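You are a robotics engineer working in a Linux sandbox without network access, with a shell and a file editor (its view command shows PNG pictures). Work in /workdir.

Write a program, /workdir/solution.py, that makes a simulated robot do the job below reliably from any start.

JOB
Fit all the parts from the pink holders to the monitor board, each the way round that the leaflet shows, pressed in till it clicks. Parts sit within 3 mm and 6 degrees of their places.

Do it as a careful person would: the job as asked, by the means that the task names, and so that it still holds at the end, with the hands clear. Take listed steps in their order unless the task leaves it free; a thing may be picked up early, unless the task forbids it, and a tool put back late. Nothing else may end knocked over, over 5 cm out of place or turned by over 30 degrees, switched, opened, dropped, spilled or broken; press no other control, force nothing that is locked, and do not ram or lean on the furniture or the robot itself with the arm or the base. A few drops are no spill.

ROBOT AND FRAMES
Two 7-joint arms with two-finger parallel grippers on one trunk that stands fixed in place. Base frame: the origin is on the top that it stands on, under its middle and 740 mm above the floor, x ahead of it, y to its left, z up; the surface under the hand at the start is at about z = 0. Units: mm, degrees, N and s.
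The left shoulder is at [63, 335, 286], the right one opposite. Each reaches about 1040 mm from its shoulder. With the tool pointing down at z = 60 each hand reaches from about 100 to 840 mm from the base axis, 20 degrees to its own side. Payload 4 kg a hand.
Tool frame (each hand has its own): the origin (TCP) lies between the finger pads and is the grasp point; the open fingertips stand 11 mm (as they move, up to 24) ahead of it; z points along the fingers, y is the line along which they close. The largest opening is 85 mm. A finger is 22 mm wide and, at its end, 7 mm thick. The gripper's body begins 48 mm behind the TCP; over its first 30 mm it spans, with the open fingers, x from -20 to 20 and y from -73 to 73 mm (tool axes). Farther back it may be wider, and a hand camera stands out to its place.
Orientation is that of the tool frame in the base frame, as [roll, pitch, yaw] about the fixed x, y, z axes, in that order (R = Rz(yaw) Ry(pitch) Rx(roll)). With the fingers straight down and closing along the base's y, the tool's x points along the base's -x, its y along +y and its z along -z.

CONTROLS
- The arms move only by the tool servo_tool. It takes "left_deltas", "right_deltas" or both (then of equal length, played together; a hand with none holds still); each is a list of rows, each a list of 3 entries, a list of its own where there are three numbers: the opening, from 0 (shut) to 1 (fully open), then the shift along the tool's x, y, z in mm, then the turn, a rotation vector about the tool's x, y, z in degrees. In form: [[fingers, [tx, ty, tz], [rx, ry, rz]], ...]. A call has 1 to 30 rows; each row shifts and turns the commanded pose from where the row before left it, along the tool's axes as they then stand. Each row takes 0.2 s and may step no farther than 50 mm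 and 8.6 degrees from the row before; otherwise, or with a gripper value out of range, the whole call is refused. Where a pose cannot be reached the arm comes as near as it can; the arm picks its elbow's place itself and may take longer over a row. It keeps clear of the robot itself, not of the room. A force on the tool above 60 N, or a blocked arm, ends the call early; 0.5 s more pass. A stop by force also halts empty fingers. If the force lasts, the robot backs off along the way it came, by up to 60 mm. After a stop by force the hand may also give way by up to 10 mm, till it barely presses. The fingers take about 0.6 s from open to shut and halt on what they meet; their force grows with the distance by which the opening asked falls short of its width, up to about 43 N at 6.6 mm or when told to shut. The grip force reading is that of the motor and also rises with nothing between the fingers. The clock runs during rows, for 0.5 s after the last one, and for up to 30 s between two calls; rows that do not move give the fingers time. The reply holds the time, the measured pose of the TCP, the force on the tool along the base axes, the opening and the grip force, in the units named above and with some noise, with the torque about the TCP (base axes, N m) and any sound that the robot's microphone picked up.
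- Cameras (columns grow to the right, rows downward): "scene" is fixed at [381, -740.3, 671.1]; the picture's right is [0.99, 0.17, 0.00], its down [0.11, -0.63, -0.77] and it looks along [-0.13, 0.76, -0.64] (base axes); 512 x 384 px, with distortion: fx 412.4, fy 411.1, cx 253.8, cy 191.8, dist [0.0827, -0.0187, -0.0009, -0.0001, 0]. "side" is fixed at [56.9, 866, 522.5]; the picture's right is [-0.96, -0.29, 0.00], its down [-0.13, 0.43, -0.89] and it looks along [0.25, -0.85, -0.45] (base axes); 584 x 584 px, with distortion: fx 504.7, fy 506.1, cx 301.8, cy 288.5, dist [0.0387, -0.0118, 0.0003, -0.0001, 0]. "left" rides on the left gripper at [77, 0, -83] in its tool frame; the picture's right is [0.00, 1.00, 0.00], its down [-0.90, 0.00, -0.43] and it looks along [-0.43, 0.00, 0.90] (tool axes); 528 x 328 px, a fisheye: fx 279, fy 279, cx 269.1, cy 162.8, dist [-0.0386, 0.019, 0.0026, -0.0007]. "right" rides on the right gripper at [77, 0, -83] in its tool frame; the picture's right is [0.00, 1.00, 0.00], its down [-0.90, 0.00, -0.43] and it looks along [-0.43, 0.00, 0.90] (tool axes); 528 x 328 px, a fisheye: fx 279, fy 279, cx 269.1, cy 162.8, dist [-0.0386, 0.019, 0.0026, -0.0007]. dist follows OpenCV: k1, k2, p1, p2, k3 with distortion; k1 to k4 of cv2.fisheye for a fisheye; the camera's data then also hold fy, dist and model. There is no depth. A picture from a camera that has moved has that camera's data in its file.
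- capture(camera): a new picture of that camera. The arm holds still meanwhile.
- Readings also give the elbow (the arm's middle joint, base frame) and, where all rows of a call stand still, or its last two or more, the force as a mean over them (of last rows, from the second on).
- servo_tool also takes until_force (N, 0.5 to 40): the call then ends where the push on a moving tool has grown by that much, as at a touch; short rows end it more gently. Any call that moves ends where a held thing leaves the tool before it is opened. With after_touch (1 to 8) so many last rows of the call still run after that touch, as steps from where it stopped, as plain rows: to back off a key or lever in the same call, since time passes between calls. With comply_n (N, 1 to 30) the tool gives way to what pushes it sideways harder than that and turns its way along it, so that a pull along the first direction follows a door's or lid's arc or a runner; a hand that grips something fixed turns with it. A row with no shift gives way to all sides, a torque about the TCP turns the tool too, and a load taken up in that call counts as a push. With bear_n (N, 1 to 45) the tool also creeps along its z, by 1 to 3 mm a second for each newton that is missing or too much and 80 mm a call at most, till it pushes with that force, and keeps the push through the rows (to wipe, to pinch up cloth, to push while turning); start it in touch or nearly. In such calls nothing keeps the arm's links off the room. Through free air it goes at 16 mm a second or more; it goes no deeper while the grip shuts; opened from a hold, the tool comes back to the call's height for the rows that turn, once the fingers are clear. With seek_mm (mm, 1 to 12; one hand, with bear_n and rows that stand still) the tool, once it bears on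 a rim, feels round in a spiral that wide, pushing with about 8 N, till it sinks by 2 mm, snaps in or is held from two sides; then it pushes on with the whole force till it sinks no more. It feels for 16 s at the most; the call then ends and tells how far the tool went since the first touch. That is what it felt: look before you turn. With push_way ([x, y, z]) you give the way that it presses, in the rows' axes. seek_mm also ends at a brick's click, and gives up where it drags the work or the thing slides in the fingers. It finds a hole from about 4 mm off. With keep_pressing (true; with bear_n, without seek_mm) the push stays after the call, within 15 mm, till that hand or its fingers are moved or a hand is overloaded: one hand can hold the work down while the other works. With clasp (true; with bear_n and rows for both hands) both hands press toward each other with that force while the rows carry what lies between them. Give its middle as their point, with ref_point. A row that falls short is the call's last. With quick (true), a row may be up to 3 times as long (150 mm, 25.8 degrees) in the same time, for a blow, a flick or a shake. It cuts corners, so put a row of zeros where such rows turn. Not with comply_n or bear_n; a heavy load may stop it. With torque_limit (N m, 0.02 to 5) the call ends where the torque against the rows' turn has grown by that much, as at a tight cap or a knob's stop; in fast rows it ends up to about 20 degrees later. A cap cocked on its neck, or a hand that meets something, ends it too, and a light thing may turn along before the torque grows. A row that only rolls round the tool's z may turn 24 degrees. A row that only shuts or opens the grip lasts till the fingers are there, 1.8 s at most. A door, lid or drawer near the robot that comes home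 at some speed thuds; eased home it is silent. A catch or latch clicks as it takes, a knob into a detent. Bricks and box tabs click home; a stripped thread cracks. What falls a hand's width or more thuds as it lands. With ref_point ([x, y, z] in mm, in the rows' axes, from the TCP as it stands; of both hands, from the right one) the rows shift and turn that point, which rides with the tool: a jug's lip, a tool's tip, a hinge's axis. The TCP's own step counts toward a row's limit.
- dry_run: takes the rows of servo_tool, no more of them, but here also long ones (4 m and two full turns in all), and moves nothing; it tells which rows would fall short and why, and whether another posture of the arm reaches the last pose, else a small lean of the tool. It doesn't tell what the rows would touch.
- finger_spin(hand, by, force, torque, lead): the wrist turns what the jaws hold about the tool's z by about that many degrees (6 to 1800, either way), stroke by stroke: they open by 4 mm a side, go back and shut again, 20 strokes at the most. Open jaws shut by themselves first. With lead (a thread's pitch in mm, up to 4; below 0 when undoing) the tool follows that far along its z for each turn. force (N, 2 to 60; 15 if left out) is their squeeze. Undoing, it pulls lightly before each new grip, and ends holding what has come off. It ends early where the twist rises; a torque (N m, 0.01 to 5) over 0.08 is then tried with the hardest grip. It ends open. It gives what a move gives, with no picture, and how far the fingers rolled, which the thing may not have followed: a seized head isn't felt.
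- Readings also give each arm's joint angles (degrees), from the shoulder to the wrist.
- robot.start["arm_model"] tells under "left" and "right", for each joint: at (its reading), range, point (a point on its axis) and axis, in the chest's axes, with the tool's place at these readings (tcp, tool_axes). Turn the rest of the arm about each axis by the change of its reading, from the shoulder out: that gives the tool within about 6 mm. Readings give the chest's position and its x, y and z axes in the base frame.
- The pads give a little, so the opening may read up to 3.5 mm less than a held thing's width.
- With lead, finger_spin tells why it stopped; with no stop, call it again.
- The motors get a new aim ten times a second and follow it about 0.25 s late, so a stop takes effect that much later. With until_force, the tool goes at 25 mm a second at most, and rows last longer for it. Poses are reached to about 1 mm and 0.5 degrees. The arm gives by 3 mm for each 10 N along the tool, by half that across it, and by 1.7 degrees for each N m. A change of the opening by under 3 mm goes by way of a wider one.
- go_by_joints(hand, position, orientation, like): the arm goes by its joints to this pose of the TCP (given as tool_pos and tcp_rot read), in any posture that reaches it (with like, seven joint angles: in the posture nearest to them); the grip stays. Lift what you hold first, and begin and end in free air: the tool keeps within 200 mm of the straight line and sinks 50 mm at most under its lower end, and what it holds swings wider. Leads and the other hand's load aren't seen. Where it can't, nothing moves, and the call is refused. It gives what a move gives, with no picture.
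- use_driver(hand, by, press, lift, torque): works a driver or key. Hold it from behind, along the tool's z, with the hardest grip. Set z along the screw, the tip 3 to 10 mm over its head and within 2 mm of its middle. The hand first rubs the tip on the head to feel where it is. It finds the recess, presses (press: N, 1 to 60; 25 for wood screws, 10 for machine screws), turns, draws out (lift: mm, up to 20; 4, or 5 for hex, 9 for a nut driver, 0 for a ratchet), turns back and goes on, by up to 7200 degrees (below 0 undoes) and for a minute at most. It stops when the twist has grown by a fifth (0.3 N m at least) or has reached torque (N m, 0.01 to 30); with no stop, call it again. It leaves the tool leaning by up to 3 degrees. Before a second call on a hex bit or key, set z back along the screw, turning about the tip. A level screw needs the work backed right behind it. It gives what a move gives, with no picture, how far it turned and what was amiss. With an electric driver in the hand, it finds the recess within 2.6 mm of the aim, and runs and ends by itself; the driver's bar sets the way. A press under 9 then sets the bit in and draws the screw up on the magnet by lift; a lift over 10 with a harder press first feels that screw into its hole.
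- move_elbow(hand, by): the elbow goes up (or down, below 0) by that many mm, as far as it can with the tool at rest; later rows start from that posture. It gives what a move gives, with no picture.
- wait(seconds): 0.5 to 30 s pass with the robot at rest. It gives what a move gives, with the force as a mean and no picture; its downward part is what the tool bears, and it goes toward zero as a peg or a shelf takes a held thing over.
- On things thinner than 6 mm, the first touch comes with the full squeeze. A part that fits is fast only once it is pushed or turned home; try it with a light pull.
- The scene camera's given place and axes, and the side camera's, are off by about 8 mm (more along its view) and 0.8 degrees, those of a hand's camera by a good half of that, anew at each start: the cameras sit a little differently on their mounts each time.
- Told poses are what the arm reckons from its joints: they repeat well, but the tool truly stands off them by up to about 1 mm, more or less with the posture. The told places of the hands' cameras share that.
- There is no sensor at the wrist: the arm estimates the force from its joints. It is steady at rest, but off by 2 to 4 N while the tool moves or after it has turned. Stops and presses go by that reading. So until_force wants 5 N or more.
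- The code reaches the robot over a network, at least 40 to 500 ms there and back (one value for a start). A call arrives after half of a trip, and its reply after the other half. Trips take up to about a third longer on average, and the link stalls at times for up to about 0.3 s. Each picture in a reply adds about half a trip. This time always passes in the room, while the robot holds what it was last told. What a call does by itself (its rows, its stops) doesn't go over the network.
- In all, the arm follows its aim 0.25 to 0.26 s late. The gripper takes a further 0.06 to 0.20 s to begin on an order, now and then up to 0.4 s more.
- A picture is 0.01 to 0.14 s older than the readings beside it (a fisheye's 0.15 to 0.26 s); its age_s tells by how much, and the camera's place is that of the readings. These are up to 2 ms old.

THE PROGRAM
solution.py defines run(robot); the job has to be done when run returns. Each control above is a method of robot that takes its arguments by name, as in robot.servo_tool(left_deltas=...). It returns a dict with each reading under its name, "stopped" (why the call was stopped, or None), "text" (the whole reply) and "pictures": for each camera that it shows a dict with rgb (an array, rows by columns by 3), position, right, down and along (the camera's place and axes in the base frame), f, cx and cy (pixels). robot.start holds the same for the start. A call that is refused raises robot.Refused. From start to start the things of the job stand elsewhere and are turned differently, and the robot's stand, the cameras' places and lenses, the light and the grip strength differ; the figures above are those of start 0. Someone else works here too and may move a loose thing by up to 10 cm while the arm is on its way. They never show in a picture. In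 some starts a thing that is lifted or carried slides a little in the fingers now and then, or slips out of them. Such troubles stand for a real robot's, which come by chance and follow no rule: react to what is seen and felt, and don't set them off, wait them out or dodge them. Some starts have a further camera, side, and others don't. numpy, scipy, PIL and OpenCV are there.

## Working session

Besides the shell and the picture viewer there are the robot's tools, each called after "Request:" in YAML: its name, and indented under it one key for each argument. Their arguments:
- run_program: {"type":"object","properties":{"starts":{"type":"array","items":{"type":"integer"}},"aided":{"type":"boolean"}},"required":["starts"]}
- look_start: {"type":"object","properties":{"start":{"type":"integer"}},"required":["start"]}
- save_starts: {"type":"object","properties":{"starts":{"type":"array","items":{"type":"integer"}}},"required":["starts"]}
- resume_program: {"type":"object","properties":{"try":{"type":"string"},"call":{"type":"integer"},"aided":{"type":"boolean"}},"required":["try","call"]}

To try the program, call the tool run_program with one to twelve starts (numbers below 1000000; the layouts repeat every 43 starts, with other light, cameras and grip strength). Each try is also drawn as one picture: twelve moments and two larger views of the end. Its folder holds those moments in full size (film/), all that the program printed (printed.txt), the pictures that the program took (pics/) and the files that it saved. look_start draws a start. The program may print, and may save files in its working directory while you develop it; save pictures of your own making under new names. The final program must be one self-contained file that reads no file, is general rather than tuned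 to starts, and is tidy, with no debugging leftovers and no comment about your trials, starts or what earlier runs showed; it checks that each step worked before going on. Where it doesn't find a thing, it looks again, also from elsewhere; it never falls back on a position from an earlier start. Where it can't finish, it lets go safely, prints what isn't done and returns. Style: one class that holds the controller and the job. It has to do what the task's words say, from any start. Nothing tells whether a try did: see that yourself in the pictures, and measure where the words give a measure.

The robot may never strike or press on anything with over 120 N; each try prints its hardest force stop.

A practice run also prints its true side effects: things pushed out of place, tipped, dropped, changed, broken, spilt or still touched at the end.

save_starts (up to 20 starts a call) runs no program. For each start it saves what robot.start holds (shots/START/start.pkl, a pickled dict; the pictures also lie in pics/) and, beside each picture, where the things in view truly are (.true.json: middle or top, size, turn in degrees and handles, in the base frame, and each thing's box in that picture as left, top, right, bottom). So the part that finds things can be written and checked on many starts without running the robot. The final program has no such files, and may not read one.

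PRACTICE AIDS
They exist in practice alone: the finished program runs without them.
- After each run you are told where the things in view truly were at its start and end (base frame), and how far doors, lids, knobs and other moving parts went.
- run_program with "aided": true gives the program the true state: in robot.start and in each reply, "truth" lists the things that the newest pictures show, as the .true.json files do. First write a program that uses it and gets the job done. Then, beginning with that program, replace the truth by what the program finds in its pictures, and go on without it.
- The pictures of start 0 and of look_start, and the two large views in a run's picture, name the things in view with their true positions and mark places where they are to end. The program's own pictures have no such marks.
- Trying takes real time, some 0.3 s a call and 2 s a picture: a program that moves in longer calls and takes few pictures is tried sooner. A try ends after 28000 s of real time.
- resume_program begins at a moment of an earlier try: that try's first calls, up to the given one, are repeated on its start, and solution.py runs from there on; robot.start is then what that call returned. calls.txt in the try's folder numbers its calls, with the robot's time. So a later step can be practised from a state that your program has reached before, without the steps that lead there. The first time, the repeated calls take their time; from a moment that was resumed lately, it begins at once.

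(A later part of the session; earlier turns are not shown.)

```bash
cd /workdir; cat src/e_survey.py; cat src/c_hand.py
```

```text
# ---------------------------------------------------------------- maps of the bench

MAP_CORNER, MAP_SIZE = np.array([-150, -750]), np.array([950, 1500])


def height_map(things):
    """The height of the highest thing over each square mm of the bench."""
    heights = np.zeros(MAP_SIZE, np.float32)
    for shape, place in things:
        for solid in shape.solids:
            corners = apply(place, list(itertools.product(*zip(*solid[1:3]))))[:, :2] - MAP_CORNER
            low, high = (np.clip(end, 0, MAP_SIZE).astype(int) for end in (corners.min(0), corners.max(0) + 1))
            area = heights[low[0]:high[0], low[1]:high[1]]
            cells = np.indices(area.shape).reshape(2, -1).T + low + MAP_CORNER + 0.5
            above = apply(inverse(place), np.c_[cells, np.full(len(cells), 2500)])
            depth = cast(body([solid]), above, np.broadcast_to(-place[2, :3], above.shape))[0]
            np.maximum(area, 2500 - depth.reshape(area.shape), out=area)
    return heights


def widened(heights, margin):
    return cv2.dilate(heights, cv2.getStructuringElement(cv2.MORPH_ELLIPSE, (2 * margin + 1,) * 2))


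def height_at(heights, points):
    cells = np.clip(points[..., :2] - MAP_CORNER, 0, MAP_SIZE - 1).astype(int)
    return heights[cells[..., 0], cells[..., 1]]


def clearance(heights, points):
    """How far a set of points, or each of several sets, keeps above a height map."""
    return (points[..., 2] - height_at(heights, points)).min(-1, initial=1e3)


def bench_grid(step, height=0):
    """Points all over the bench; the height is a number or a map."""
    grid = np.dstack(np.meshgrid(np.arange(-20, 740, step), np.arange(-520, 600, step), indexing='ij')).astype(float)
    return np.dstack([grid, height_at(height, grid) if np.ndim(height) else np.full(grid.shape[:2], height)])


def sharpness(view, points):
    """How many pixels of a view fall on a square mm of the bench at these points."""
    offsets = view.pose[:3, 3] - points
    return view.focal.prod() * offsets[..., 2] / np.linalg.norm(offsets, axis=-1) ** 3


def mosaic(views, grid, materials, things):
    """For each material, the share of the views that show it at each point of the grid."""
    total, weight = np.zeros((len(NAMES), *grid.shape[:2]), np.float32), np.full(grid.shape[:2], 0.05)
    for view in views:
        near = np.abs(grid - view.pose[:3, 3]).max(2) < 1.1 * view.pose[2, 3] + 50
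        area = np.ix_(near.any(1), near.any(0))
        if near.any():
            layers, seen = beliefs(view, grid[area], materials, things)
            detail = sharpness(view, grid[area]) * seen
            weight[area] += detail
            for index in {TABLE, *materials}:
                total[index][area] += detail * np.maximum(layers[index], 0)
    return total / weight


def best_views(views, point, things, count=3):
    """The views that show a point in most detail."""
    def shows(view):
        offset, pixel = point - view.pose[:3, 3], project(view, point)
        return (offset @ view.pose[:3, 2] > 0 and (pixel > 12).all() and (pixel < np.array(view.rgb.shape[1::-1]) - 12).all()
                and first_met(view, unit(offset)[None], things)[0][0] > np.linalg.norm(offset) - 20)
    return sorted(filter(shows, views), key=lambda view: -sharpness(view, point))[:count]


# ---------------------------------------------------------------- finding things

def match_slab(layer, step, inside, ring):
    """The pose, facing the robot, at which a rectangle best covers a layer and a ring round it does not.

    Both are given as (x from, x to, y from, y to). Also gives the difference in cover, at best 1.
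    """
    reach = int(math.hypot(max(np.abs(ring[:2])), max(np.abs(ring[2:]))) / step) + 1
    cells = np.dstack(np.meshgrid(*[np.arange(-reach, reach + 1) * step] * 2, indexing='ij'))
    best = -1, None
    for yaw in np.arange(-135, -44, 1.5):
        x, y = np.moveaxis(cells @ yawed(yaw)[:2, :2], 2, 0)
        core, whole = (np.clip(np.minimum.reduce([x - a, b - x, y - c, d - y]) / step + 0.5, 0, 1)
                       for a, b, c, d in (inside, ring))
        kernel = core / core.sum() - (whole - core) / (whole - core).sum()
        scores = cv2.filter2D(layer, -1, kernel, borderType=cv2.BORDER_CONSTANT)
        if scores.max() > best[0]:
            best = scores.max(), yawed(yaw, bench_grid(step).reshape(-1, 3)[scores.argmax()])
    return best[1], best[0]


def find_board(views):
    """The board's pose to a few mm, or None."""
    layer = mosaic(views, bench_grid(2.5, 15), {BOARD}, [(model('stand'), np.eye(4))])[BOARD]
    place, cover = match_slab(layer, 2.5, (-118, 118, -78, 78), (-138, 138, -98, 98))
    return place if cover > 0.3 else None


def find_holders(views, things):
    """The holders as (shape, pose) things; each is told from the other by its sockets."""
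    grid = bench_grid(2.5, 5)
    layer, found = mosaic(views, grid, {PINK}, things)[PINK], []
    for _ in range(2):
        place, cover = match_slab(layer, 2.5, (-76, 76, -128, 128), (-90, 90, -142, 142))
        if cover > 0.3:
            layer[(np.abs(apply(inverse(place), grid)[..., :2]) < (80, 132)).all(2)] = 0
            near = best_views(views, place[:3, 3], things)
            fits = [(model(kind), *fit_edges(near, model(kind), place, LEVEL, (4, 3, 2, 1.5), things, 3))
                    for kind in ('wide holder', 'short holder')]
            found.append(max(fits, key=lambda fit: fit[2])[:2])
    return found


def find_bench(bare):
    """Which points of the grid are on the bench, from the layer of where it shows."""
    labels = ndimage.label(ndimage.binary_opening(bare > 0.4, iterations=2))[0]
    return ndimage.grey_closing(ndimage.binary_fill_holes(labels == np.bincount(labels[labels > 0]).argmax()), 24)


def find_leaflet(views, bare, board):
    """The pose of the leaflet's sheet, from the patch beyond the board where it hides the bench; or None."""
    local = apply(inverse(board), bench_grid(2.5))
    layer = np.maximum(0, 1 - 2 * bare) * (local[..., 1] > 85) * (np.abs(local[..., 0]) < 440)
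    place, cover = match_slab(layer, 2.5, (-210, 210, 0, 25), (-235, 235, -25, 25))
    if cover < 0.3:
        return None
    return fit_edges(views, model('sheet'), place @ pose(turn=(LEAFLET_SLOPE, 0, 0)), LEVEL, (4, 3, 2), step=4)[0]


def calibrate(views, board):
    """Corrects the places of one hand camera's views so that all show the same board.

    Gives the correction, the board's pose, and how many views showed the board.
    """
    corners, mount = np.array([(x, y, 20) for x in (-80, 80) for y in (-55, 55)]), np.eye(4)
    for reaches in ((9, 7, 5, 3, 2, 1.5), (6, 4, 2, 1.5)):
        sightings = []
        for view in views:
            place, share = fit_edges([view], model('board'), board, (10, 10, 10, 1, 1, 3), reaches, step=2.5)
            if share > 0.38:
                weight = 200 / math.dist(view.pose[:3, 3], board[:3, 3])
                sightings.append((view.pose, apply(inverse(view.pose) @ place, corners), weight))

        def errors(x):
            wanted = apply(board @ yawed(x[8], (x[6], x[7], 0)), corners)
            return np.concatenate([x * np.r_[[0.05] * 3, [0.5] * 3, [0.02] * 3]] + [
                weight * (apply(eye @ pose(x[:3], x[3:6]), seen) - wanted).ravel() for eye, seen, weight in sightings])

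        x = least_squares(errors, np.zeros(9), loss='cauchy').x
        mount, board = mount @ pose(x[:3], x[3:6]), board @ yawed(x[8], (x[6], x[7], 0))
        for view in views:
            view.pose = view.pose @ pose(x[:3], x[3:6])
    return mount, board, len(sightings)


def fit_part(views, kind, near, ground, things):
    """The part of this kind near a point, on the ground's height map or leaning on the things round it."""
    radius = np.linalg.norm(model(kind).size) / 2 + 3
    around = height_at(ground, near + radius * np.linspace(0, 1, 12)[:, None, None] * sphere(100))
    levels, counts = np.unique(around.round(1), return_counts=True)
    floors = list(levels[np.argsort(-counts)[:3]])
    floors += [level - PIN_LENGTH for level in floors if level in SOCKET_TOPS]
    crowded = any(math.dist(place[:2, 3], near[:2]) < radius + shape.size.max() / 2 < 100 for shape, place in things)
    return search_pose(views, kind, near, floors, things, crowded or len(levels) > 1)


def likeness(views, kind, grid, bench, things):
    """How much each point of the grid looks like the middle of a blob in this kind's colours."""
    shape, points = model(kind), surface(kind, 1.2)
    shares = np.bincount(points.material, points.area, len(NAMES)) / points.area.sum()
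    layers, cells = mosaic(views, grid, set(shape.material), things) * bench, math.sqrt(shape.area) / 2.5
    score = np.zeros(grid.shape[:2])
    for index in set(shape.material):
        inner, outer = (cv2.GaussianBlur(layers[index], (0, 0), cells * width) for width in (0.3, 0.9))
        score += np.minimum(2 * (inner - outer), shares[index])
    return cv2.GaussianBlur(score, (0, 0), 0.3 * cells)


def spot_part(views, kind, bench, ground, things, tries=5):
    """Looks all over the views for a part that is not yet among the things; None where there is none."""
    size, floor = model(kind).size, cv2.blur(widened(ground, 8), (15, 15))
    grids = np.array([bench_grid(2.5, floor + rise) for rise in np.arange(min(size) / 2 + 2, size[2], 18)])
    score, best = np.array([likeness(views, kind, grid, bench, things) for grid in grids]), None
    for _ in range(tries):
        near, peak = grids.reshape(-1, 3)[score.argmax()], score.max()
        score[np.linalg.norm(grids[..., :2] - near[:2], axis=-1) < 10 + size.max() / 2] = 0
        chosen = best_views(views, near, things)
        if peak > 0.1 and chosen and (best is None or best.quality < 0.8):
            part = fit_part(chosen, kind, near, ground, things)
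            if part.quality > (best.quality if best else 0.5):
                best = part
    return best


def find_in_socket(views, kind, seat, things):
    """The part that the views show standing in a socket, or None. It may have the socket's own colour."""
    views = best_views(views, apply(seat, model(kind).centre), things, 4) or views[:1]
    seen = track(views, kind, seat, (1, 1, 2, 2, 2, 2), things)
    return seen if seen.quality > 0.4 and sits(seen, seat, 8) else None


# ---------------------------------------------------------------- arms and hands

SIDES = {'left': 1, 'right': -1}
OTHER = {'left': 'right', 'right': 'left'}
UPPER_ARM, FOREARM, HAND = 420.8, 314.4, 309.5
JOINT_SIGNS = {'left': np.array([-1, 1, 1, 1, 1, 1, 1]), 'right': np.array([1, 1, -1, 1, -1, 1, -1])}
JOINT_LIMITS = np.array([[-175, 175], [-126, 126], [-175, 175], [2, 145], [-175, 175], [-117, 117], [-175, 175]])
FULL_OPENING = 85
CAMERA = np.array([77, 0, -83])
CAMERA_AXIS = np.array([-0.43, 0, 0.903])
DOWN = pose(turn=(0, 180, 0))
HAND_BODY = [disc('black', 0, 0, 39, -140, -48), box('black', 84, 0, 44, 36, -119, -75),
             box('black', 20, 0, 130, 94, -155, -135), disc('white', 0, 0, 47, -310, -155)]


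def shoulder(hand):
    return np.array([60, 332 * SIDES[hand], 285.7])


def tip(opening):
    """How far the fingertips stand ahead of the TCP."""
    return math.sqrt(57.5 ** 2 - (opening / 2 - 5.7) ** 2) - 33


def facing(point, yaw, pitch, distance):
    """The tool pose, turned so from pointing down, at which the camera looks straight at a point."""
    turn = yawed(yaw) @ pose(turn=(0, pitch, 0)) @ DOWN
    return pose(point - apply(turn, CAMERA + distance * CAMERA_AXIS)) @ turn


def finger_solids(opening):
    """The two pads, their backs, and the links that carry them."""
    half, end = opening / 2, tip(opening)
    return [box('black', 0, side * (half + inner + thick / 2), width, thick, end - back, end - front)
            for inner, thick, width, back, front in (
                (0, 7.5, 22, 38, 0), (7.5, 6.5, 15, 38, 6.5), (0, 30, 36, 58, 36), (-3, 74 - half, 40, 100, 54))
            for side in (-1, 1)]


@lru_cache(None)
def hand_points(opening, step):
    """Points all over a hand in its tool frame, closest together on the fingers."""
    fingers = finger_solids(opening)
    return np.vstack([shell(fingers[:4], step), shell(fingers[4:] + HAND_BODY[:2], step + 6), shell(HAND_BODY[2:], 25)])


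@lru_cache(None)
def pad_points(opening):
    return shell(finger_solids(opening)[:2], 4)


def arm_at(hand, joints):
    """For rows of joint angles, the tool's poses and points along the middle of the arm."""
    angles = np.atleast_2d(joints) * JOINT_SIGNS[hand]
    upper = Rotation.from_euler('ZYZ', angles[:, :3], degrees=True)
    lower = upper * Rotation.from_euler('Y', angles[:, 3:4], degrees=True)
    last = lower * Rotation.from_euler('ZYZ', angles[:, 4:] + (0, 0, 180), degrees=True)
    elbow = shoulder(hand) + upper.apply((0, 0, UPPER_ARM))
    wrist = elbow + lower.apply((0, 0, FOREARM))
    tools = np.tile(np.eye(4), (len(angles), 1, 1))
    tools[:, :3, :3], tools[:, :3, 3] = last.as_matrix(), wrist + last.apply((0, 0, HAND))
    return tools, elbow[:, None] + np.linspace(0, 1, 9)[:, None] * (wrist - elbow)[:, None]


def postures(hand, tool):
    """The joint angles that put a hand at a pose, and how awkward each set is, the easiest first."""
    wrist = tool[:3, 3] - HAND * tool[:3, 2]
    span, axis = math.dist(wrist, shoulder(hand)), unit(wrist - shoulder(hand))
    if not 200 < span < UPPER_ARM + FOREARM - 15 or abs(axis[2]) > 0.999:
        return np.zeros((0, 7)), np.zeros(0)
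    along = (span ** 2 + UPPER_ARM ** 2 - FOREARM ** 2) / (2 * span)
    up, swivel = unit((0, 0, 1) - axis * axis[2]), np.radians(np.arange(-75, 76, 7.5))[:, None]
    radial = np.cos(swivel) * up + np.sin(swivel) * np.cross(axis, up)
    elbows = shoulder(hand) + along * axis + math.sqrt(UPPER_ARM ** 2 - along ** 2) * radial
    upper, lower = unit(elbows - shoulder(hand)), unit(wrist - elbows)
    hinge = unit(np.cross(upper, lower))

    def three_joints(turns):
        return np.c_[np.arctan2(turns[:, 1, 2], turns[:, 0, 2]), np.arccos(np.clip(turns[:, 2, 2], -1, 1)),
                     np.arctan2(turns[:, 2, 1], -turns[:, 2, 0])]

    angles = np.degrees(np.c_[
        three_joints(np.stack([np.cross(hinge, upper), hinge, upper], 2)), np.arccos((upper * lower).sum(1)),
        three_joints(np.stack([np.cross(hinge, lower), hinge, lower], 1) @ tool[:3, :3] * (-1, -1, 1))])
    angles = np.vstack([angles, angles * (1, -1, 1, 1, 1, 1, 1) + (180, 0, 180, 0, 0, 0, 0)])
    angles = np.vstack([angles, angles * (1, 1, 1, 1, 1, -1, 1) + (0, 0, 0, 0, 180, 0, 180)])
    angles = (angles * JOINT_SIGNS[hand] + 180) % 360 - 180
    margin = np.minimum(angles - JOINT_LIMITS[:, 0], JOINT_LIMITS[:, 1] - angles)
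    costs = (np.tile(swivel[:, 0] / 0.8, 4) ** 2 + (np.maximum(0, 1 - margin / 20) ** 2).sum(1) * 2
             + ((angles[:, [0, 2, 4]] / 130) ** 2).sum(1) + np.maximum(0, 1 - np.abs(angles[:, 5]) / 15)
             + np.maximum(0, 2.5 - angles[:, 3] / 25) ** 2)
    order = [index for index in np.argsort(costs) if margin[index].min() > 3]
    return angles[order], costs[order]
```

```bash
cd /workdir; cat tools/runlog.py; cat tools/dev.py; cat tools/tail.py; cat tools/t_route.py; ls x tools
```

```text
import sys; sys.path.insert(0,'/workdir/tools')
from dev import *
def load(run):
    L,E=pickle.load(open(f'/workdir/runs/{run}/log.pkl','rb'))
    off=E[0][0] if len(L)-1!=E[-1][0] else 0
    off=E[-1][0]-(len(L)-1)
    return SimpleNamespace(L=L,E=E,off=off,at=lambda c:L[c-off])
def state(R,c):
    return SimpleNamespace(**[e for e in R.E if e[0]<=c][-1][1])
def view_at(R,c):
    n,k,r=R.at(c); assert n=='capture',n
    h=k['camera']; l=R.at(c-1)[2]; S=SimpleNamespace(**R.E[-1][1])
    m=S.mounts[h]; v=mkview(r['pictures'][h],l,np.r_[m[:3,3],np.radians(rotation_of(m))],h,S.table_colours[h]); v.tool=toolpose(l,h); v.truth=r.get('truth') or []
    return v
def things(S):
    return [(model('stand'), np.eye(4)), (model('bench'), S.board), (model('leaflet'), S.leaflet),(model('board'), S.board), *S.holders]
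def crop(view,X,half,size=300,text='',gain=1.):
    eye=view.pose[:3,3]; z=unit(X-eye); x=unit(np.cross(view.pose[:3,1],z)); y=np.cross(z,x); g=(np.arange(size)+.5)/size*2*half-half
    im=np.clip(sample(view.rgb,project(view,X+g[None,:,None]*x+g[:,None,None]*y),cv2.INTER_CUBIC)*gain,0,255).astype(np.uint8)
    cv2.putText(im,text,(3,13),0,.42,(255,255,0),1); return im
def allthings(S,without=None):
    f={i:pose(STEPS[i][1]) for i in S.fitted}
    return things(S)+[(model(STEPS[i][0]),S.board@s) for i,s in f.items()]+[(model(p.kind),p.place) for p in S.loose if p is not without]
def readings(R,c):
    while not isinstance(R.at(c)[2],dict) or 'left_tool_pos' not in R.at(c)[2]: c-=1
    return R.at(c)[2]
import sys,glob,pickle,time; sys.path.insert(0,'/workdir/tools')
exec(''.join(open(f).read() for f in sorted(glob.glob('/workdir/src/[a-f]_*.py'))))
np.set_printoptions(precision=2,suppress=True,linewidth=170)
CALS=pickle.load(open('/workdir/tools/cals.pkl','rb'))
KIND={'cell sensing card':'card','display module':'display','purple controller module':'controller','silver knob':'knob','round black buzzer':'buzzer','red clock module':'clock','blue relay':'relay','red blade fuse':'red fuse','yellow blade fuse':'yellow fuse','orange terminal plug':'orange plug','green terminal plug':'green plug'}
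def toolpose(l,h):
    T=np.eye(4); T[:3,:3]=Rotation.from_euler('xyz',l[h+'_tcp_rot'],degrees=True).as_matrix(); T[:3,3]=l[h+'_tool_pos']; return T
def mkview(pic,l,cal,h=None,tc=None):
    T=np.eye(4); u,_,vt=np.linalg.svd(np.array([pic['right'],pic['down'],pic['along']]).T); T[:3,:3]=u@vt; T[:3,3]=pic['position']
    if h is None: h=min(SIDES,key=lambda h:np.linalg.norm(apply(toolpose(l,h),CAMERA)-T[:3,3]))
    t=table_colour(pic['rgb'])
    if t is None: t=tc
    gain=np.float32(np.array(MATERIALS['table'][0])/t); rgb=np.minimum(pic['rgb']*gain,255*gain.min())
    return SimpleNamespace(pose=T@pose(cal[:3],np.degrees(cal[3:])),rgb=rgb,smooth=np.sqrt(cv2.GaussianBlur(rgb,(0,0),0.5)+8),focal=np.array([pic['f'],pic['fy']]),centre=np.array([pic['cx'],pic['cy']]),dist=pic['dist'],fingers=(body(finger_solids(l[h+'_opening'])),toolpose(l,h)),table=t,hand=h)
def overlay(view,shape,place,size=320,half=None,text='',things=(),gain=1.0):
    eye=view.pose[:3,3]; X=apply(place,shape.centre); half=half or np.linalg.norm(shape.size)/2+4
    z=unit(X-eye); x=unit(np.cross(view.pose[:3,1],z)); y=np.cross(z,x); g=(np.arange(size)+.5)/size*2*half-half
    P=X+g[None,:,None]*x+g[:,None,None]*y
    im=np.clip(sample(view.rgb,project(view,P),cv2.INTER_CUBIC)*gain,0,255).astype(np.uint8)
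    le=apply(inverse(place),eye); pts,_=outline(shape,le,half/22); W=apply(place,pts); d=np.linalg.norm(W-eye,axis=1); r=unit(W-eye)
    ok=(cast(shape,le,r@place[:3,:3])[0]>d-.08)&(first_met(view,r,things)[0]>d-2)
    Q=eye+r*(np.linalg.norm(X-eye)/(r@z))[:,None]-X
    for q in Q[ok]:
        u,v=int((q@x+half)/2/half*size),int((q@y+half)/2/half*size)
        if 0<=u<size-1 and 0<=v<size-1: im[v:v+2,u:u+2]=(255,0,255)
    cv2.putText(im,text,(3,13),0,.42,(255,255,0),1)
    return im
def sheet(ims,cols,f='/workdir/view/m.png'):
    ims=list(ims)
    while len(ims)%cols: ims.append(ims[0]*0)
    cv2.imwrite(f,np.vstack([np.hstack(ims[i:i+cols]) for i in range(0,len(ims),cols)])[:,:,::-1])
def cases(runs):
    for r in runs:
        s=int(r.split('start')[1]); L=pickle.load(open(f'/workdir/runs/{r}/log.pkl','rb'))
        E=[e for e in L if e[0].startswith('close')]
        for i in range(0,len(E),3):
            t=E[i][2]['target']
            if t['name'] not in KIND: continue
            h='left' if t['centre'][1]>30 else 'right'
            now=[u for e in E[i:i+3] for u in e[2]['truth'] if u['name']==t['name'] and np.linalg.norm(np.array(u['centre'])-t['centre'])<20]
            if not now: continue
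            yield s,KIND[t['name']],now[0],[mkview(e[1],e[2],CALS[s,h],h) for e in E[i:i+3]],fixtures(L[-1][2])
def describe(kind,T):
    return apply(T,model(kind).centre),math.degrees(math.atan2(T[1,0],T[0,0])),math.degrees(math.acos(np.clip(T[2,2],-1,1)))

def fixtures(T):
    out={}
    B=[t for t in T if t['name']=='monitor main board'][0]
    for t in T:
        k={'monitor main board':'board','pink parts holder':'wide holder' if t['centre'][1]>B['centre'][1] else 'short holder'}.get(t['name'])
        if k and k not in out: out[k]=yawed(t['yaw'],np.array(t['centre'])*[1,1,0])
    return [(model(k),p) for k,p in out.items()]
def floors_at(things,c,r):
    g=np.dstack(np.meshgrid(*[np.arange(-r,r+1,2.)]*2)).reshape(-1,2); g=g[np.hypot(*g.T)<=r]+c[:2]
    H=np.zeros(len(g))
    for sh,p in things:
        H=np.maximum(H,100-cast(sh,apply(inverse(p),np.c_[g,np.full(len(g),100)]),np.tile(-p[2,:3],(len(g),1)))[0])
    return sorted(set(H.round(1)))


# ======== development harness
import pickle as _pk, time as _tm, builtins as _bi, os as _os, traceback as _tb, copy as _cp
np.set_printoptions(precision=1, suppress=True, linewidth=200)
_out = open('out.txt', 'w')
_S = SimpleNamespace(calls=0, log=[], events=[], job=None, truth={}, spent={}, t0=_tm.time())
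def dbg(*a):
    _bi.print(f'[{_S.calls}]', *a, file=_out, flush=True)
def print(*a):
    dbg('!!', *a); _bi.print(f'[{_S.calls}]', *a)
    import sys
    if sys.exc_info()[0] not in (None, RuntimeError): dbg('!! TRACE', _tb.format_exc())
class _Stop(BaseException): pass
_KIND={'cell sensing card':'card','display module':'display','purple controller module':'controller','silver knob':'knob','round black buzzer':'buzzer','red clock module':'clock','blue relay':'relay','red blade fuse':'red fuse','yellow blade fuse':'yellow fuse','orange terminal plug':'orange plug','green terminal plug':'green plug'}
class _Proxy:
    def __init__(s, r):
        s.r, s.start, s.Refused = r, r.start, r.Refused
    def __getattr__(s, name):
        def f(**k):
            _S.calls += 1
            t0 = _tm.time()
            try: rep = getattr(s.r, name)(**k)
            except s.r.Refused as e:
                _S.log.append((name, k, str(e))); dbg('REFUSED', name, str(e)[:200], k.get('position'), k.get('like')); raise
            _S.log.append((name, k, {a: b for a, b in rep.items() if a != 'text'}))
            e = _S.spent.setdefault(name, [0, 0]); e[0] += 1; e[1] = round(e[1] + _tm.time() - t0, 1)
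            if name == 'capture': _S.truth = rep.get('truth') or []
            h = k.get('hand') or next((h for h in SIDES if h + '_deltas' in k), None)
            if h:
                o = {a: (np.round(b, 2).tolist() if a == 'push_way' else b) for a, b in k.items() if a not in ('hand', 'position', 'orientation', 'like', h + '_deltas')}
                extra = [str(b) for a, b in rep.items() if 'went since' in a or a == h + '_mean force']
                dbg('   ', name[:5], h[0], o or '', 't', rep['t'], rep[h + '_tool_pos'], 'F', rep[h + '_ft_force'], 'op', rep[h + '_opening'], rep[h + '_grasp_force'],
                    *extra, 'HEARD ' + rep['heard'] if 'heard' in rep else '', (rep['stopped'] or '')[11:90],
                    np.array(rep[h + '_joint angles']).round().astype(int) if name[0] == 'g' else '')
            elif 'heard' in rep: dbg('    HEARD', name, rep['heard'])
            return rep
        return f
def _desc(kind, T):
    c = apply(T, model(kind).centre); s = f"{c} yaw {math.degrees(math.atan2(T[1,0],T[0,0])):.1f} tilt {math.degrees(math.acos(np.clip(T[2,2],-1,1))):.0f}"
    ts = [t for t in _S.truth if _KIND.get(t['name']) == kind]
    if ts:
        t = min(ts, key=lambda t: math.dist(t['centre'], c)); s += f" | err {c - t['centre']} yaw {t['yaw']} tilt {t['tilt']}"
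    return s
def _wrap(name, show):
    g = globals(); f = g[name]
    def w(*a, **k):
        t = _tm.time(); r = f(*a, **k); txt = show(r, *a)
        if txt: dbg('  ', name, txt, '%.1fs' % (_tm.time() - t))
        return r
    g[name] = w
def _part(r, views, kind, *a):
    return f'{kind} none' if r is None else f'{kind} q {r.quality:.2f} e {r.edges:.2f} {_desc(kind, r.place)}'
_wrap('spot_part', _part); _wrap('fit_part', _part)
_wrap('track', lambda r, views, kind, place, *a: _part(r, views, kind) + f' moved {apply(inverse(place) @ r.place, model(kind).centre) - model(kind).centre} {rotation_of(inverse(place) @ r.place)}')
_wrap('calibrate', lambda r, *a: f'{r[0][:3,3]} {rotation_of(r[0])} board {r[1][:2,3]} n {r[2]}')
_wrap('pin_spin', lambda r, *a: f'{r}')
def _wrapm(name, show, before=None):
    f = getattr(BoardAssembly, name)
    def w(self, *a, **k):
        if before: before(self, *a)
        t = _tm.time(); r = f(self, *a, **k); txt = show and show(self, r, *a)
        if txt: dbg('  ', name, txt, '%.1fs' % (_tm.time() - t))
        return r
    setattr(BoardAssembly, name, w)
def _tilt(T): return round(math.degrees(math.acos(np.clip(-T[2, 2], -1, 1))))
_wrapm('choose_grip', lambda s, r, *a: 'NONE' if r[0] is None else f"direct {r[1]} {r[0].hand} cost {r[0].cost:.1f} w {r[0].width:.0f} lean {grips(r[0].kind)[r[0].key[1]].lean} tilts {_tilt(r[0].source @ r[0].tool)} {_tilt(r[0].target @ r[0].tool)} open {r[0].opening} tip {apply(r[0].tool, [0, 0, tip(r[0].width)])} to {r[0].target[:3,3]}")
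_wrapm('refit_board', lambda s, r, *a: 'NONE' if r is None else f'{r[:3,3]} {rotation_of(yawed(90) @ r).round(2).tolist()}')
_wrapm('press', lambda s, r, T, *a: f'{s.clicked} off {s.tool(s.held.hand)[:3,3] - T[:3,3]}', lambda s, T, *a: dbg('   seated', T[:3, 3], 'off', s.tool(s.held.hand)[:3,3] - T[:3,3], rotation_of(s.tool(s.held.hand) @ inverse(T))))
_KEEP = 'pressed openings parked mounts table_colours board bench leaflet held holders loose fitted surveys doubtful'.split()
def _state(s, *a):
    _S.events.append((_S.calls, _cp.deepcopy({k: getattr(s, k) for k in _KEEP})))
def _attempt(s, step, *a):
    if STOP and len(s.fitted) >= STOP: raise _Stop
    _state(s); dbg('=====', step, STEPS[step][0], 'real %.0f s' % (_tm.time() - _S.t0))
_wrapm('attempt', None, _attempt); _wrapm('insert', None, _state); _wrapm('pick_up', None, _state); _wrapm('aim', None, _state)
_wrapm('drag', lambda s, r, *a: f'DRAG {r}'); _wrapm('settle', lambda s, r, *a: f'SETTLE {r}')
_wrapm('review', None, lambda s: (_state(s), dbg('===== review')))
_wrapm('survey', lambda s, r: f'leaflet {s.leaflet[:2,3]} holders {[p[:2,3] for _, p in s.holders]} parts {len(s.loose)}')
def run(robot):
    job = _S.job = BoardAssembly(_Proxy(robot))
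    _S.log.append(('start', {}, {a: b for a, b in robot.start.items() if a != 'pictures'}))
    if RESUME and robot.start['t'] > 1:
        events = _pk.load(open(f'/workdir/runs/{RESUME[0]}/log.pkl', 'rb'))[1]
        _S.calls, state = [e for e in events if e[0] == RESUME[1]][0]
        job.__dict__.update(state); job.fitted = set(job.fitted); job.pressed |= job.fitted; job.room = room_among(job.things())
    if FIRST: STEPS[:] = [STEPS[i] for i in FIRST] + [s for i, s in enumerate(STEPS) if i not in FIRST]; KINDS[:] = [k for k, _ in STEPS]
    try: job.run()
    except _Stop: pass
    except Exception:
        dbg(_tb.format_exc()); raise
    finally:
        _state(job); dbg('real %.0f s' % (_tm.time() - _S.t0), _S.spent); _pk.dump((_S.log, _S.events), open('log.pkl', 'wb'))
from runlog import *
rng=np.random.default_rng(0); fails=[]; n=0; lens=[]; t0=time.time()
for run in ['020_start0','020_start11','022_start5','022_start26','022_start29']:
    R=load(run); S=state(R,300); room=room_among(allthings(S))
    for h in SIDES:
        P=[]
        for c in range(R.off+80,R.off+len(R.L)):
            nm,k,r=R.at(c)
            if nm=='go_by_joints' and k['hand']==h and isinstance(r,dict):
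                T=lifted(toolpose(r,h),hand_points(85,12),room); P.append((np.array(r[h+'_joint angles']),toolpose(r,h),T))
        odd=[p for p in P if (p[0][5]<0 or p[1][2,2]>-0.7) and np.abs(p[1]-p[2]).max()<8]
        for i in range(24):
            if not odd: break
            a=odd[rng.integers(len(odd))]; b=P[rng.integers(len(P))]
            if i%2: a,b=b,a
            if np.abs(a[1]-a[2]).max()>8 or not len(postures_over(h,b[2],b[2],room)[0]): continue
            r=plan_route(h,(a[0],a[1]),b[2],b[2],hand_points(40,12),room,[]); n+=1
            if r is None: fails.append((run,h,a[0].round(),a[1][:3,3].round(),b[0].round(),b[2][:3,3].round()))
            else: lens.append(sum(joint_gap(x,y) for x,y in zip([a[0]]+[s[0] for s in r],[s[0] for s in r])))
print(n,len(fails),np.mean(lens),time.time()-t0)
for f in fails[:8]: print(*f)
tools:
ba.py
base.py
build.py
cal11.pkl
calrun.py
cals.pkl
comp.py
crops.py
dev.py
ed.py
exp_show.py
fin.py
fitboard.py
fits.pkl
geo.py
lst.py
mont.py
o.sh
ov.sh
pr.sh
py
runlog.py
slips.sh
sv22.pkl
sv26.pkl
sv29.pkl
sv5.pkl
t_a.py
t_cal.py
t_fg.py
t_fk.py
t_lf.py
t_plan.py
t_pose.py
t_ref.py
t_ref2.py
t_route.py
t_show.py
t_sp.py
t_sv.py
tail.py
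truths.py
up.py
w22.pkl
w26.pkl
w29.pkl
w5.pkl

x:
col.py
d.py
e.py
ed1.py
ed2.py
ed3.py
ed4.py
ed5.py
ed6.py
ed7.py
ed8.py
f22.py
fdbg.py
fdrag.py
feas.py
feas_a.txt
feas_b.txt
flip.py
force_drag.py
g1.py
grip.py
h.py
lf.py
pins.pkl
pins.py
pins2.py
pins3.py
pins4.pkl
pins4.py
pinx.py
press.py
seat1.py
seat2.py
seat_022_start29.pkl
seat_022_start5.pkl
tl.py
z.py
```

```bash
cd /workdir; cat src/d_vision.py
```

```text
# ---------------------------------------------------------------- pictures

def project(view, points):
    local = (points - view.pose[:3, 3]) @ view.pose[:3, :3]
    radius = np.hypot(local[..., 0], local[..., 1]) + 1e-9
    angle = np.arctan2(radius, local[..., 2])
    bent = angle * np.polyval([*view.dist[::-1], 1], angle * angle)
    return local[..., :2] * (bent / radius)[..., None] * view.focal + view.centre


def rays_of(view, pixels):
    offset = (pixels - view.centre) / view.focal
    bent = np.linalg.norm(offset, axis=-1, keepdims=True) + 1e-9
    angle = bent
    for _ in range(4):
        angle = bent / np.polyval([*view.dist[::-1], 1], angle * angle)
    return np.concatenate([offset / bent * np.sin(angle), np.cos(angle)], -1) @ view.pose[:3, :3].T


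def sample(image, pixels, order=cv2.INTER_LINEAR):
    """The image's values at a 2D array of pixel positions; zero outside."""
    return cv2.remap(image, pixels.astype(np.float32), None, order)


def first_met(view, rays, things):
    """How far each ray goes till it meets the camera's own fingers or a (shape, pose) thing, and what material."""
    nearest, material = np.full(len(rays), np.inf), np.zeros(len(rays), int)
    for shape, place in [view.fingers, *things]:
        eye, local = apply(inverse(place), view.pose[:3, 3]), rays @ place[:3, :3]
        passing = np.linalg.norm(np.cross(local, shape.centre - eye), axis=1)
        chosen = np.flatnonzero(passing < np.linalg.norm(shape.size) / 2)
        if len(chosen):
            distance, face = cast(shape, eye, local[chosen])
            nearer = distance < nearest[chosen]
            nearest[chosen[nearer]], material[chosen[nearer]] = distance[nearer], shape.material[face[nearer] // 3]
    return nearest, material


def colour_bins(rgb):
    """Sorts colours by brightness and by two colour differences, most finely near grey."""
    root = np.sqrt(np.clip(rgb, 0, 290) + 6)
    level = root.mean(-1)
    tint = np.clip(24 + 7.5 * np.arcsinh(np.diff(root) / level[..., None] / 0.15), 0, 47).astype(int)
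    return (level.astype(int) * 48 + tint[..., 0]) * 48 + tint[..., 1]


@lru_cache(None)
def densities():
    """For each material, how likely each colour bin is under the room's light and shade."""
    random, count, rows = np.random.default_rng(0), 60000, []
    for colour, darkest, gloss in MATERIALS.values():
        lit = colour * random.uniform(darkest, 1.25, (count, 1)) * random.normal(1, 0.02 + gloss / 800, (count, 3))
        bins = colour_bins(lit + random.exponential(1, (count, 1)) * gloss + random.normal(0, 2, (count, 3)))
        counts = np.bincount(bins, minlength=18 * 48 * 48).reshape(18, 48, 48)
        rows.append(ndimage.gaussian_filter(counts / count, 0.7).ravel())
    return np.array(rows, np.float32)


def belief(own, other):
    """From -1 (surely the other density's colour) to 1 (surely its own)."""
    return (own - other) / (own + other + 2e-5)


def table_colour(rgb):
    """The colour of the lit table in a picture, or None where too little of it shows."""
    pixels = rgb[::3, ::3].reshape(-1, 3).astype(float) + 1
    red, blue = pixels[:, 0] / pixels[:, 1], pixels[:, 2] / pixels[:, 1]
    pixels = pixels[(red > 0.62) & (red < 0.92) & (blue > 1.02) & (blue < 1.3) & (pixels[:, 1] > 55)]
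    if len(pixels) < 500:
        return None
    return np.median(pixels / pixels[:, 1:2], 0) * np.percentile(pixels[:, 1], 70)


# ---------------------------------------------------------------- fitting a model's edges

LEVEL = 5, 5, 0.01, 0.01, 0.01, 10


def find_edges(view, shape, place, reach, things=(), step=1.5):
    """Looks across each visible edge of the placed shape, up to reach pixels, for the edge in the picture.

    Gives the edges' points, their offsets in pixels, the offsets' change per mm of shift, and their strengths.
    """
    eye = view.pose[:3, 3]
    local_eye = apply(inverse(place), eye)
    points, along = outline(shape, local_eye, step)
    points, along = apply(place, points), along @ place[:3, :3].T
    pixels = project(view, points)
    tangent = project(view, points + 0.1 * along) - pixels
    across = unit(tangent[:, ::-1] * [1, -1])
    distance = np.linalg.norm(points - eye, axis=1)
    rays = rays_of(view, pixels[:, None] + np.array([-2.2, -0.4, 0.4, 2.2])[:, None] * across[:, None]).reshape(-1, 3)
    face = cast(shape, local_eye, rays @ place[:3, :3])[1].reshape(-1, 4)
    material = np.where(face < 0, -1, shape.material[face // 3])
    keep = cast(shape, local_eye, unit(points - eye) @ place[:3, :3])[0] > distance - 0.08
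    crease = (face[:, 1] % 3 != face[:, 2] % 3) & (face[:, 0] == face[:, 1]) & (face[:, 2] == face[:, 3])
    keep &= (material[:, 1] != material[:, 2]) | crease
    keep &= first_met(view, rays, things)[0].reshape(-1, 4).min(1) > distance - 2
    keep &= np.linalg.norm(tangent, axis=1) * distance > 0.03 * view.focal[0]
    keep &= (pixels > 6).all(1) & (pixels < np.array(view.rgb.shape[1::-1]) - 7).all(1)
    points, pixels, across, material = points[keep], pixels[keep], across[keep], material[keep]
    if not len(points):
        return points, np.zeros(0), points, np.zeros(0)
    steps = np.arange(-reach - 0.75, reach + 0.76, 0.25)
    profile = sample(view.smooth, pixels[:, None] + steps[:, None] * across[:, None], cv2.INTER_CUBIC)
    change = profile[:, 4:] - profile[:, :-4]
    strength = np.linalg.norm(change, axis=2)
    colours = np.sqrt([colour for colour, _, _ in MATERIALS.values()])
    expected = unit(colours[material[:, 2]] - colours[material[:, 1]])
    known = (material[:, 1:3] >= 0).all(1) & (material[:, 1] != material[:, 2])
    known &= (material[:, 1:3] != SILVER).all(1)
    strength *= np.where(known[:, None], np.clip((unit(change) * expected[:, None]).sum(2) + 0.5, 0.1, 1), 1)
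    steps, rows = steps[2:-2], np.arange(len(points))
    peaks = (strength[:, 1:-1] >= strength[:, :-2]) & (strength[:, 1:-1] >= strength[:, 2:])
    best = 1 + (strength[:, 1:-1] * peaks * (1 - 0.5 * (steps[1:-1] / reach) ** 2)).argmax(1)
    before, peak, after = (strength[rows, best + k] for k in (-1, 0, 1))
    offset = steps[best] + 0.125 * np.clip((before - after) / (before - 2 * peak + after - 1e-9), -1, 1)
    slope = np.stack([((project(view, points + 0.1 * axis) - pixels) * across).sum(1) * 10 for axis in np.eye(3)], 1)
    return points, offset, slope, np.clip(peak * peaks[rows, best - 1] / 0.7 - 0.2, 0, 1)


def robust_solve(matrix, wanted, weight, scale, spread, so_far):
    """Least squares that shrugs off rows beyond the scale; so_far + result is held near zero by the spread."""
    result, prior = np.zeros(len(spread)), 1 / np.asarray(spread, float) ** 2
    for _ in range(8):
        weighted = matrix.T * weight / (1 + ((matrix @ result - wanted) / scale) ** 2)
        result = np.linalg.solve(weighted @ matrix + np.diag(prior), weighted @ wanted - prior * so_far)
    return result


def fit_edges(views, shape, place, spread, reaches=(2.5, 2, 1.5), things=(), step=1.5, axes=np.eye(3)):
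    """Refines a pose, and tells what share of the model's edges then lies on edges of the pictures.

    The spread says how far the pose may shift along and turn about the axes. With several views each may
    be a little out of place, as the arm's true pose depends on its posture.
    """
    frame = np.kron(np.eye(2), axes)
    spread = np.r_[spread, np.full(3 * len(views), 0.25 if len(views) > 1 else 1e-3)]
    total, share = np.zeros(len(spread)), 0.0
    for reach in reaches:
        pivot, rows, wanted, weight = apply(place, shape.centre), [], [], []
        for index, view in enumerate(views):
            own = slice(6 + 3 * index, 9 + 3 * index)
            points, offset, slope, strength = find_edges(view, shape, pose(total[own]) @ place, reach, things, step)
            rows.append(np.c_[np.c_[slope, np.radians(np.cross(points - pivot, slope))] @ frame,
                              np.zeros((len(points), 3 * len(views)))])
            rows[-1][:, own] = slope
            wanted.append(offset)
            weight.append(strength)
        rows, wanted, weight = np.vstack(rows), np.concatenate(wanted), np.concatenate(weight)
        change = robust_solve(rows, wanted, weight, reach / 3, spread, total)
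        total += change
        place = pose(pivot + axes @ change[:3], axes @ change[3:6]) @ pose(-pivot) @ place
        share = (weight * np.exp(-((rows @ change - wanted) / 0.7) ** 2)).sum() / (len(weight) + 10)
    return place, share


# ---------------------------------------------------------------- searching for a part's pose

@lru_cache(None)
def surface(kind, step):
    """A part's surface points, and from which of 300 directions no other bit of the part hides each."""
    shape = model(kind)
    result = skin(shape, step * math.sqrt(shape.area) / 20)
    result.directions = sphere(300).astype(np.float32)
    rays = result.directions[:, None] + np.zeros_like(result.normals)
    rays += result.normals * np.maximum(0, 0.1 - (rays * result.normals).sum(2, keepdims=True))
    origins = (result.points + 0.05 * result.normals + np.zeros_like(rays)).reshape(-1, 3)
    result.shown = np.isinf(cast(shape, origins, rays.reshape(-1, 3))[0]).reshape(300, -1) * result.area
    return result


def beliefs(view, points, materials, things):
    """For a grid of points, the belief that each material shows there and not what is known to lie behind.

    The table's layer stands for the holders too. Also tells which of the points the view can see.
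    """
    offsets, pixels = points - view.pose[:3, 3], project(view, points)
    nearest, behind = (found.reshape(points.shape[:2]) for found in first_met(view, unit(offsets).reshape(-1, 3), things))
    seen = sample(np.ones(view.rgb.shape[:2], np.float32), pixels) > 0.99
    seen &= ndimage.minimum_filter(nearest, 3) > np.linalg.norm(offsets, axis=2) - 3
    bins, density = colour_bins(sample(view.rgb, pixels, cv2.INTER_CUBIC)), densities()
    bare = background = density[list({TABLE, PINK} - materials)].max(0)[bins]
    for shift in ((0, 0), (0, 2), (0, -2), (2, 0), (-2, 0)):
        background = np.maximum(background, density[np.roll(behind, shift, (0, 1)), bins])
    layers = np.zeros((len(NAMES), *bins.shape), np.float32)
    layers[TABLE] = seen & (belief(bare, density[WHITE][bins]) > 0.6)
    for index in materials:
        others = density[list(materials - {index})].sum(0)
        layers[index] = seen * belief(density[index][bins], np.maximum(background, 0.3 * others[bins]))
    return layers, seen


def make_patch(view, kind, place, things):
    """The beliefs in a part's materials over a square cut from a view, looking straight at a place."""
    shape, eye = model(kind), view.pose[:3, 3]
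    along, scale = unit(place - eye), math.dist(place, eye) / view.focal[0]
    right = unit(np.cross(view.pose[:3, 1], along))
    axes = np.array([right, np.cross(along, right), along])
    half = int((np.linalg.norm(shape.size) / 2 + 16) / scale)
    grid = np.dstack(np.meshgrid(*[np.arange(-half, half + 1)] * 2))
    layers, seen = beliefs(view, place + scale * grid @ axes[:2], set(shape.material), things)
    lens = np.array([[view.focal[0], 0, half], [0, view.focal[0], half], [0, 0, 1]])
    return SimpleNamespace(eye=eye, lens=lens @ np.c_[axes, -axes @ eye], layers=layers - np.float32(0.15) * seen)


def colour_scores(patches, kind, places, step):
    """For each pose, over how much of the part its colours agree with the patches, less where they don't."""
    shape, points = model(kind), surface(kind, step)
    corners = np.c_[points.points, np.ones(len(points.points))].T.astype(np.float32)
    shiny = points.material == SILVER
    score = np.zeros(len(places))
    for patch in patches:
        size = patch.layers.shape[1]
        toward = unit(np.einsum('ni,nij->nj', patch.eye - apply(places, shape.centre), places[:, :3, :3]))
        toward = toward.astype(np.float32)
        weight = np.maximum(0, toward @ points.normals.T) * points.shown[(toward @ points.directions.T).argmax(1)]
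        weight[:, shiny] *= np.clip(2 * places[:, 2, :3] @ points.normals[shiny].T, 0.1, 1)
        u, v, depth = np.swapaxes((patch.lens @ places).astype(np.float32), 0, 1) @ corners
        v = np.clip(v / depth, 0, size - 1) + (points.material * size).astype(np.float32)
        score += (weight * cv2.remap(patch.layers.reshape(-1, size), u / depth, v, cv2.INTER_LINEAR)).sum(1)
    return score / len(patches) / shape.area


def climb(score, places, pivot, spread, rounds, axes=np.eye(3), count=30):
    """Improves each pose by random trials that narrow round the best of them."""
    random = np.random.default_rng(0)
    for width in np.geomspace(1, 0.2, rounds):
        twists = random.normal(size=(len(places) * count, 6)) * spread * width @ np.kron(np.eye(2), axes).T
        twists[::count] = 0
        trials = np.repeat(places, count, 0)
        centres = apply(trials, pivot)
        trials[:, :3, :3] = Rotation.from_rotvec(twists[:, 3:], degrees=True).as_matrix() @ trials[:, :3, :3]
        trials[:, :3, 3] = centres + twists[:, :3] - trials[:, :3, :3] @ pivot
        scores = score(trials).reshape(-1, count)
        places = trials[np.arange(len(places)) * count + scores.argmax(1)]
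    return places, scores.max(1)


def distinct(kind, places, scores, count):
    """The best few poses that look clearly different."""
    places, chosen = places[np.argsort(-scores)], []
    while len(places) and len(chosen) < count:
        chosen.append(places[0])
        agreeing = (places[:, :3, :3] * places[0, :3, :3]).sum(1)
        along = 1 if kind in ROUND else np.abs(agreeing[:, 0]) if kind in EITHER_WAY else agreeing[:, 0]
        places = places[np.minimum(agreeing[:, 2], along) < 0.92]
    return np.array(chosen)


def turns_with(ups):
    """Orientations that point each of these directions of a part up, at every 15 degrees about the vertical."""
    angles = [(spin, -math.atan2(math.hypot(x, y), z), -math.atan2(y, x)) for x, y, z in ups for spin in np.arange(24) * np.pi / 12]
    turns = np.tile(np.eye(4), (len(angles), 1, 1))
    turns[:, :3, :3] = Rotation.from_euler('ZYZ', angles).as_matrix()
    return turns


@lru_cache(None)
def hull(kind):
    points = shell(SHAPES[kind], 6)
    return points[ConvexHull(points).vertices]


@lru_cache(None)
def resting_turns(kind):
    """The orientations in which a part can rest on a flat surface."""
    planes, centre, ups = ConvexHull(hull(kind)).equations, model(kind).centre, [np.array([0, 0, 1])]
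    for normal, offset in zip(planes[:, :3], planes[:, 3]):
        foot = centre - (normal @ centre + offset) * normal
        if (planes @ [*foot, 1]).max() < 0.3 and (ups @ -normal).max() < 0.99:
            ups.append(-normal)
    return turns_with(ups)


def lowest(kind, places):
    return (places[..., 2, :3] @ hull(kind).T).min(-1) + places[..., 2, 3]


def search_pose(views, kind, near, floors, things, leaning):
    """The part that best explains the views near a place, whichever way up; a good fit has a quality near 1.

    It rests at one of the heights given as floors or, where leaning is allowed, anyhow between them.
    """
    shape = model(kind)
    patches = [make_patch(view, kind, near, things) for view in views]

    def scorer(step, slack):
        def score(trials):
            low = lowest(kind, trials)
            astray = np.maximum(0, np.maximum(min(floors) - low, low - max(floors)) - slack)
            return colour_scores(patches, kind, trials, step) - 0.03 * astray
        return score

    coarse, fine = scorer(3.2, 4), scorer(1.2, 1)
    places = resting_turns(kind).copy()
    places[:, :2, 3] = near[:2] - places[:, :2, :3] @ shape.centre
    places[:, 2, 3] = -lowest(kind, places)
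    shifts = np.array([pose(shift) for shift in itertools.product(*[np.linspace(-9, 9, 5)] * 2, floors)])
    scores = np.array([coarse(shift @ places) for shift in shifts])
    places = distinct(kind, shifts[scores.argmax(0)] @ places, scores.max(0), 30)
    places, scores = climb(coarse, places, shape.centre, (2, 2, 0, 0, 0, 7), 4)
    places, scores = climb(fine, distinct(kind, places, scores, 10), shape.centre, (1, 1, 0, 0, 0, 4), 4)
    finalists = [(place, LEVEL, 0.06) for place in distinct(kind, places, scores, 5)]
    if leaning:
        centre, places = apply(places[scores.argmax()], shape.centre), turns_with(sphere(110))
        places[:, :3, 3] = centre - places[:, :3, :3] @ shape.centre
        places = np.vstack([distinct(kind, places, coarse(places), 30), [place for place, _, _ in finalists]])
        places, scores = climb(coarse, places, shape.centre, (2, 2, 2, 7, 7, 7), 6)
        places, scores = climb(fine, distinct(kind, places, scores, 6), shape.centre, (0.8, 0.8, 0.8, 4, 4, 4), 8)
        places = [*distinct(kind, places, scores, 4), finalists[0][0]]
        finalists += [(place, (5, 5, 5, 15, 15, 15), 0) for place in places]
    results = []
    for place, spread, bonus in finalists:
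        place, share = fit_edges(views, shape, place, spread, things=things)
        results.append(SimpleNamespace(kind=kind, place=place, quality=fine(place[None])[0] + share + bonus, edges=share))
    return max(results, key=lambda part: part.quality)


def track(views, kind, place, spread, things, axes=np.eye(3)):
    """The part that best explains the views close to a pose where it is expected."""
    shape = model(kind)
    patches = [make_patch(view, kind, apply(place, shape.centre), things) for view in views]
    found = climb(lambda trials: colour_scores(patches, kind, trials, 1.2), np.array([place] * 3), shape.centre, spread, 7, axes)
    results = []
    for start, bonus in ((place, 0.08), (found[0][found[1].argmax()], 0)):
        fitted, share = fit_edges(views, shape, start, spread, (3, 2, 1.5), things, axes=axes)
        quality = colour_scores(patches, kind, fitted[None], 1.2)[0] + share + bonus
        results.append(SimpleNamespace(kind=kind, place=fitted, quality=quality, edges=share))
    return max(results, key=lambda part: part.quality)


def pin_spin(views, place):
    """How far a buzzer at about this pose is turned about its axis, by the bright tips of its pins."""
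    angles, steps = np.radians(np.arange(180)), np.arange(-64, 65) / 4
    pins = 6.4 * np.c_[np.cos(angles), np.sin(angles)]
    shifts = np.array(list(itertools.product(np.arange(-20, 21) / 4, repeat=2)))[:, None]
    plane, support = np.dstack([*np.meshgrid(steps, steps), np.full((len(steps),) * 2, 0.5)]), 0
    ring = cv2.circle(np.zeros((19, 19), np.uint8), (9, 9), 9, 1)
    for view in views:
        grey = cv2.GaussianBlur(sample(view.smooth.mean(2), project(view, apply(place, plane)), cv2.INTER_CUBIC), (0, 0), 1.5)
        spots = np.maximum(0.01, grey - ndimage.percentile_filter(grey, 75, footprint=ring))
        first, second = (np.sqrt(np.abs(sample(spots, 4 * (shifts + side * pins - steps[0])))) for side in (1, -1))
        support = support + (first * second * np.exp(-(shifts ** 2).sum(2) / 60)).max(0)
    return float(ndimage.gaussian_filter1d(support, 2, mode='wrap').argmax())
```

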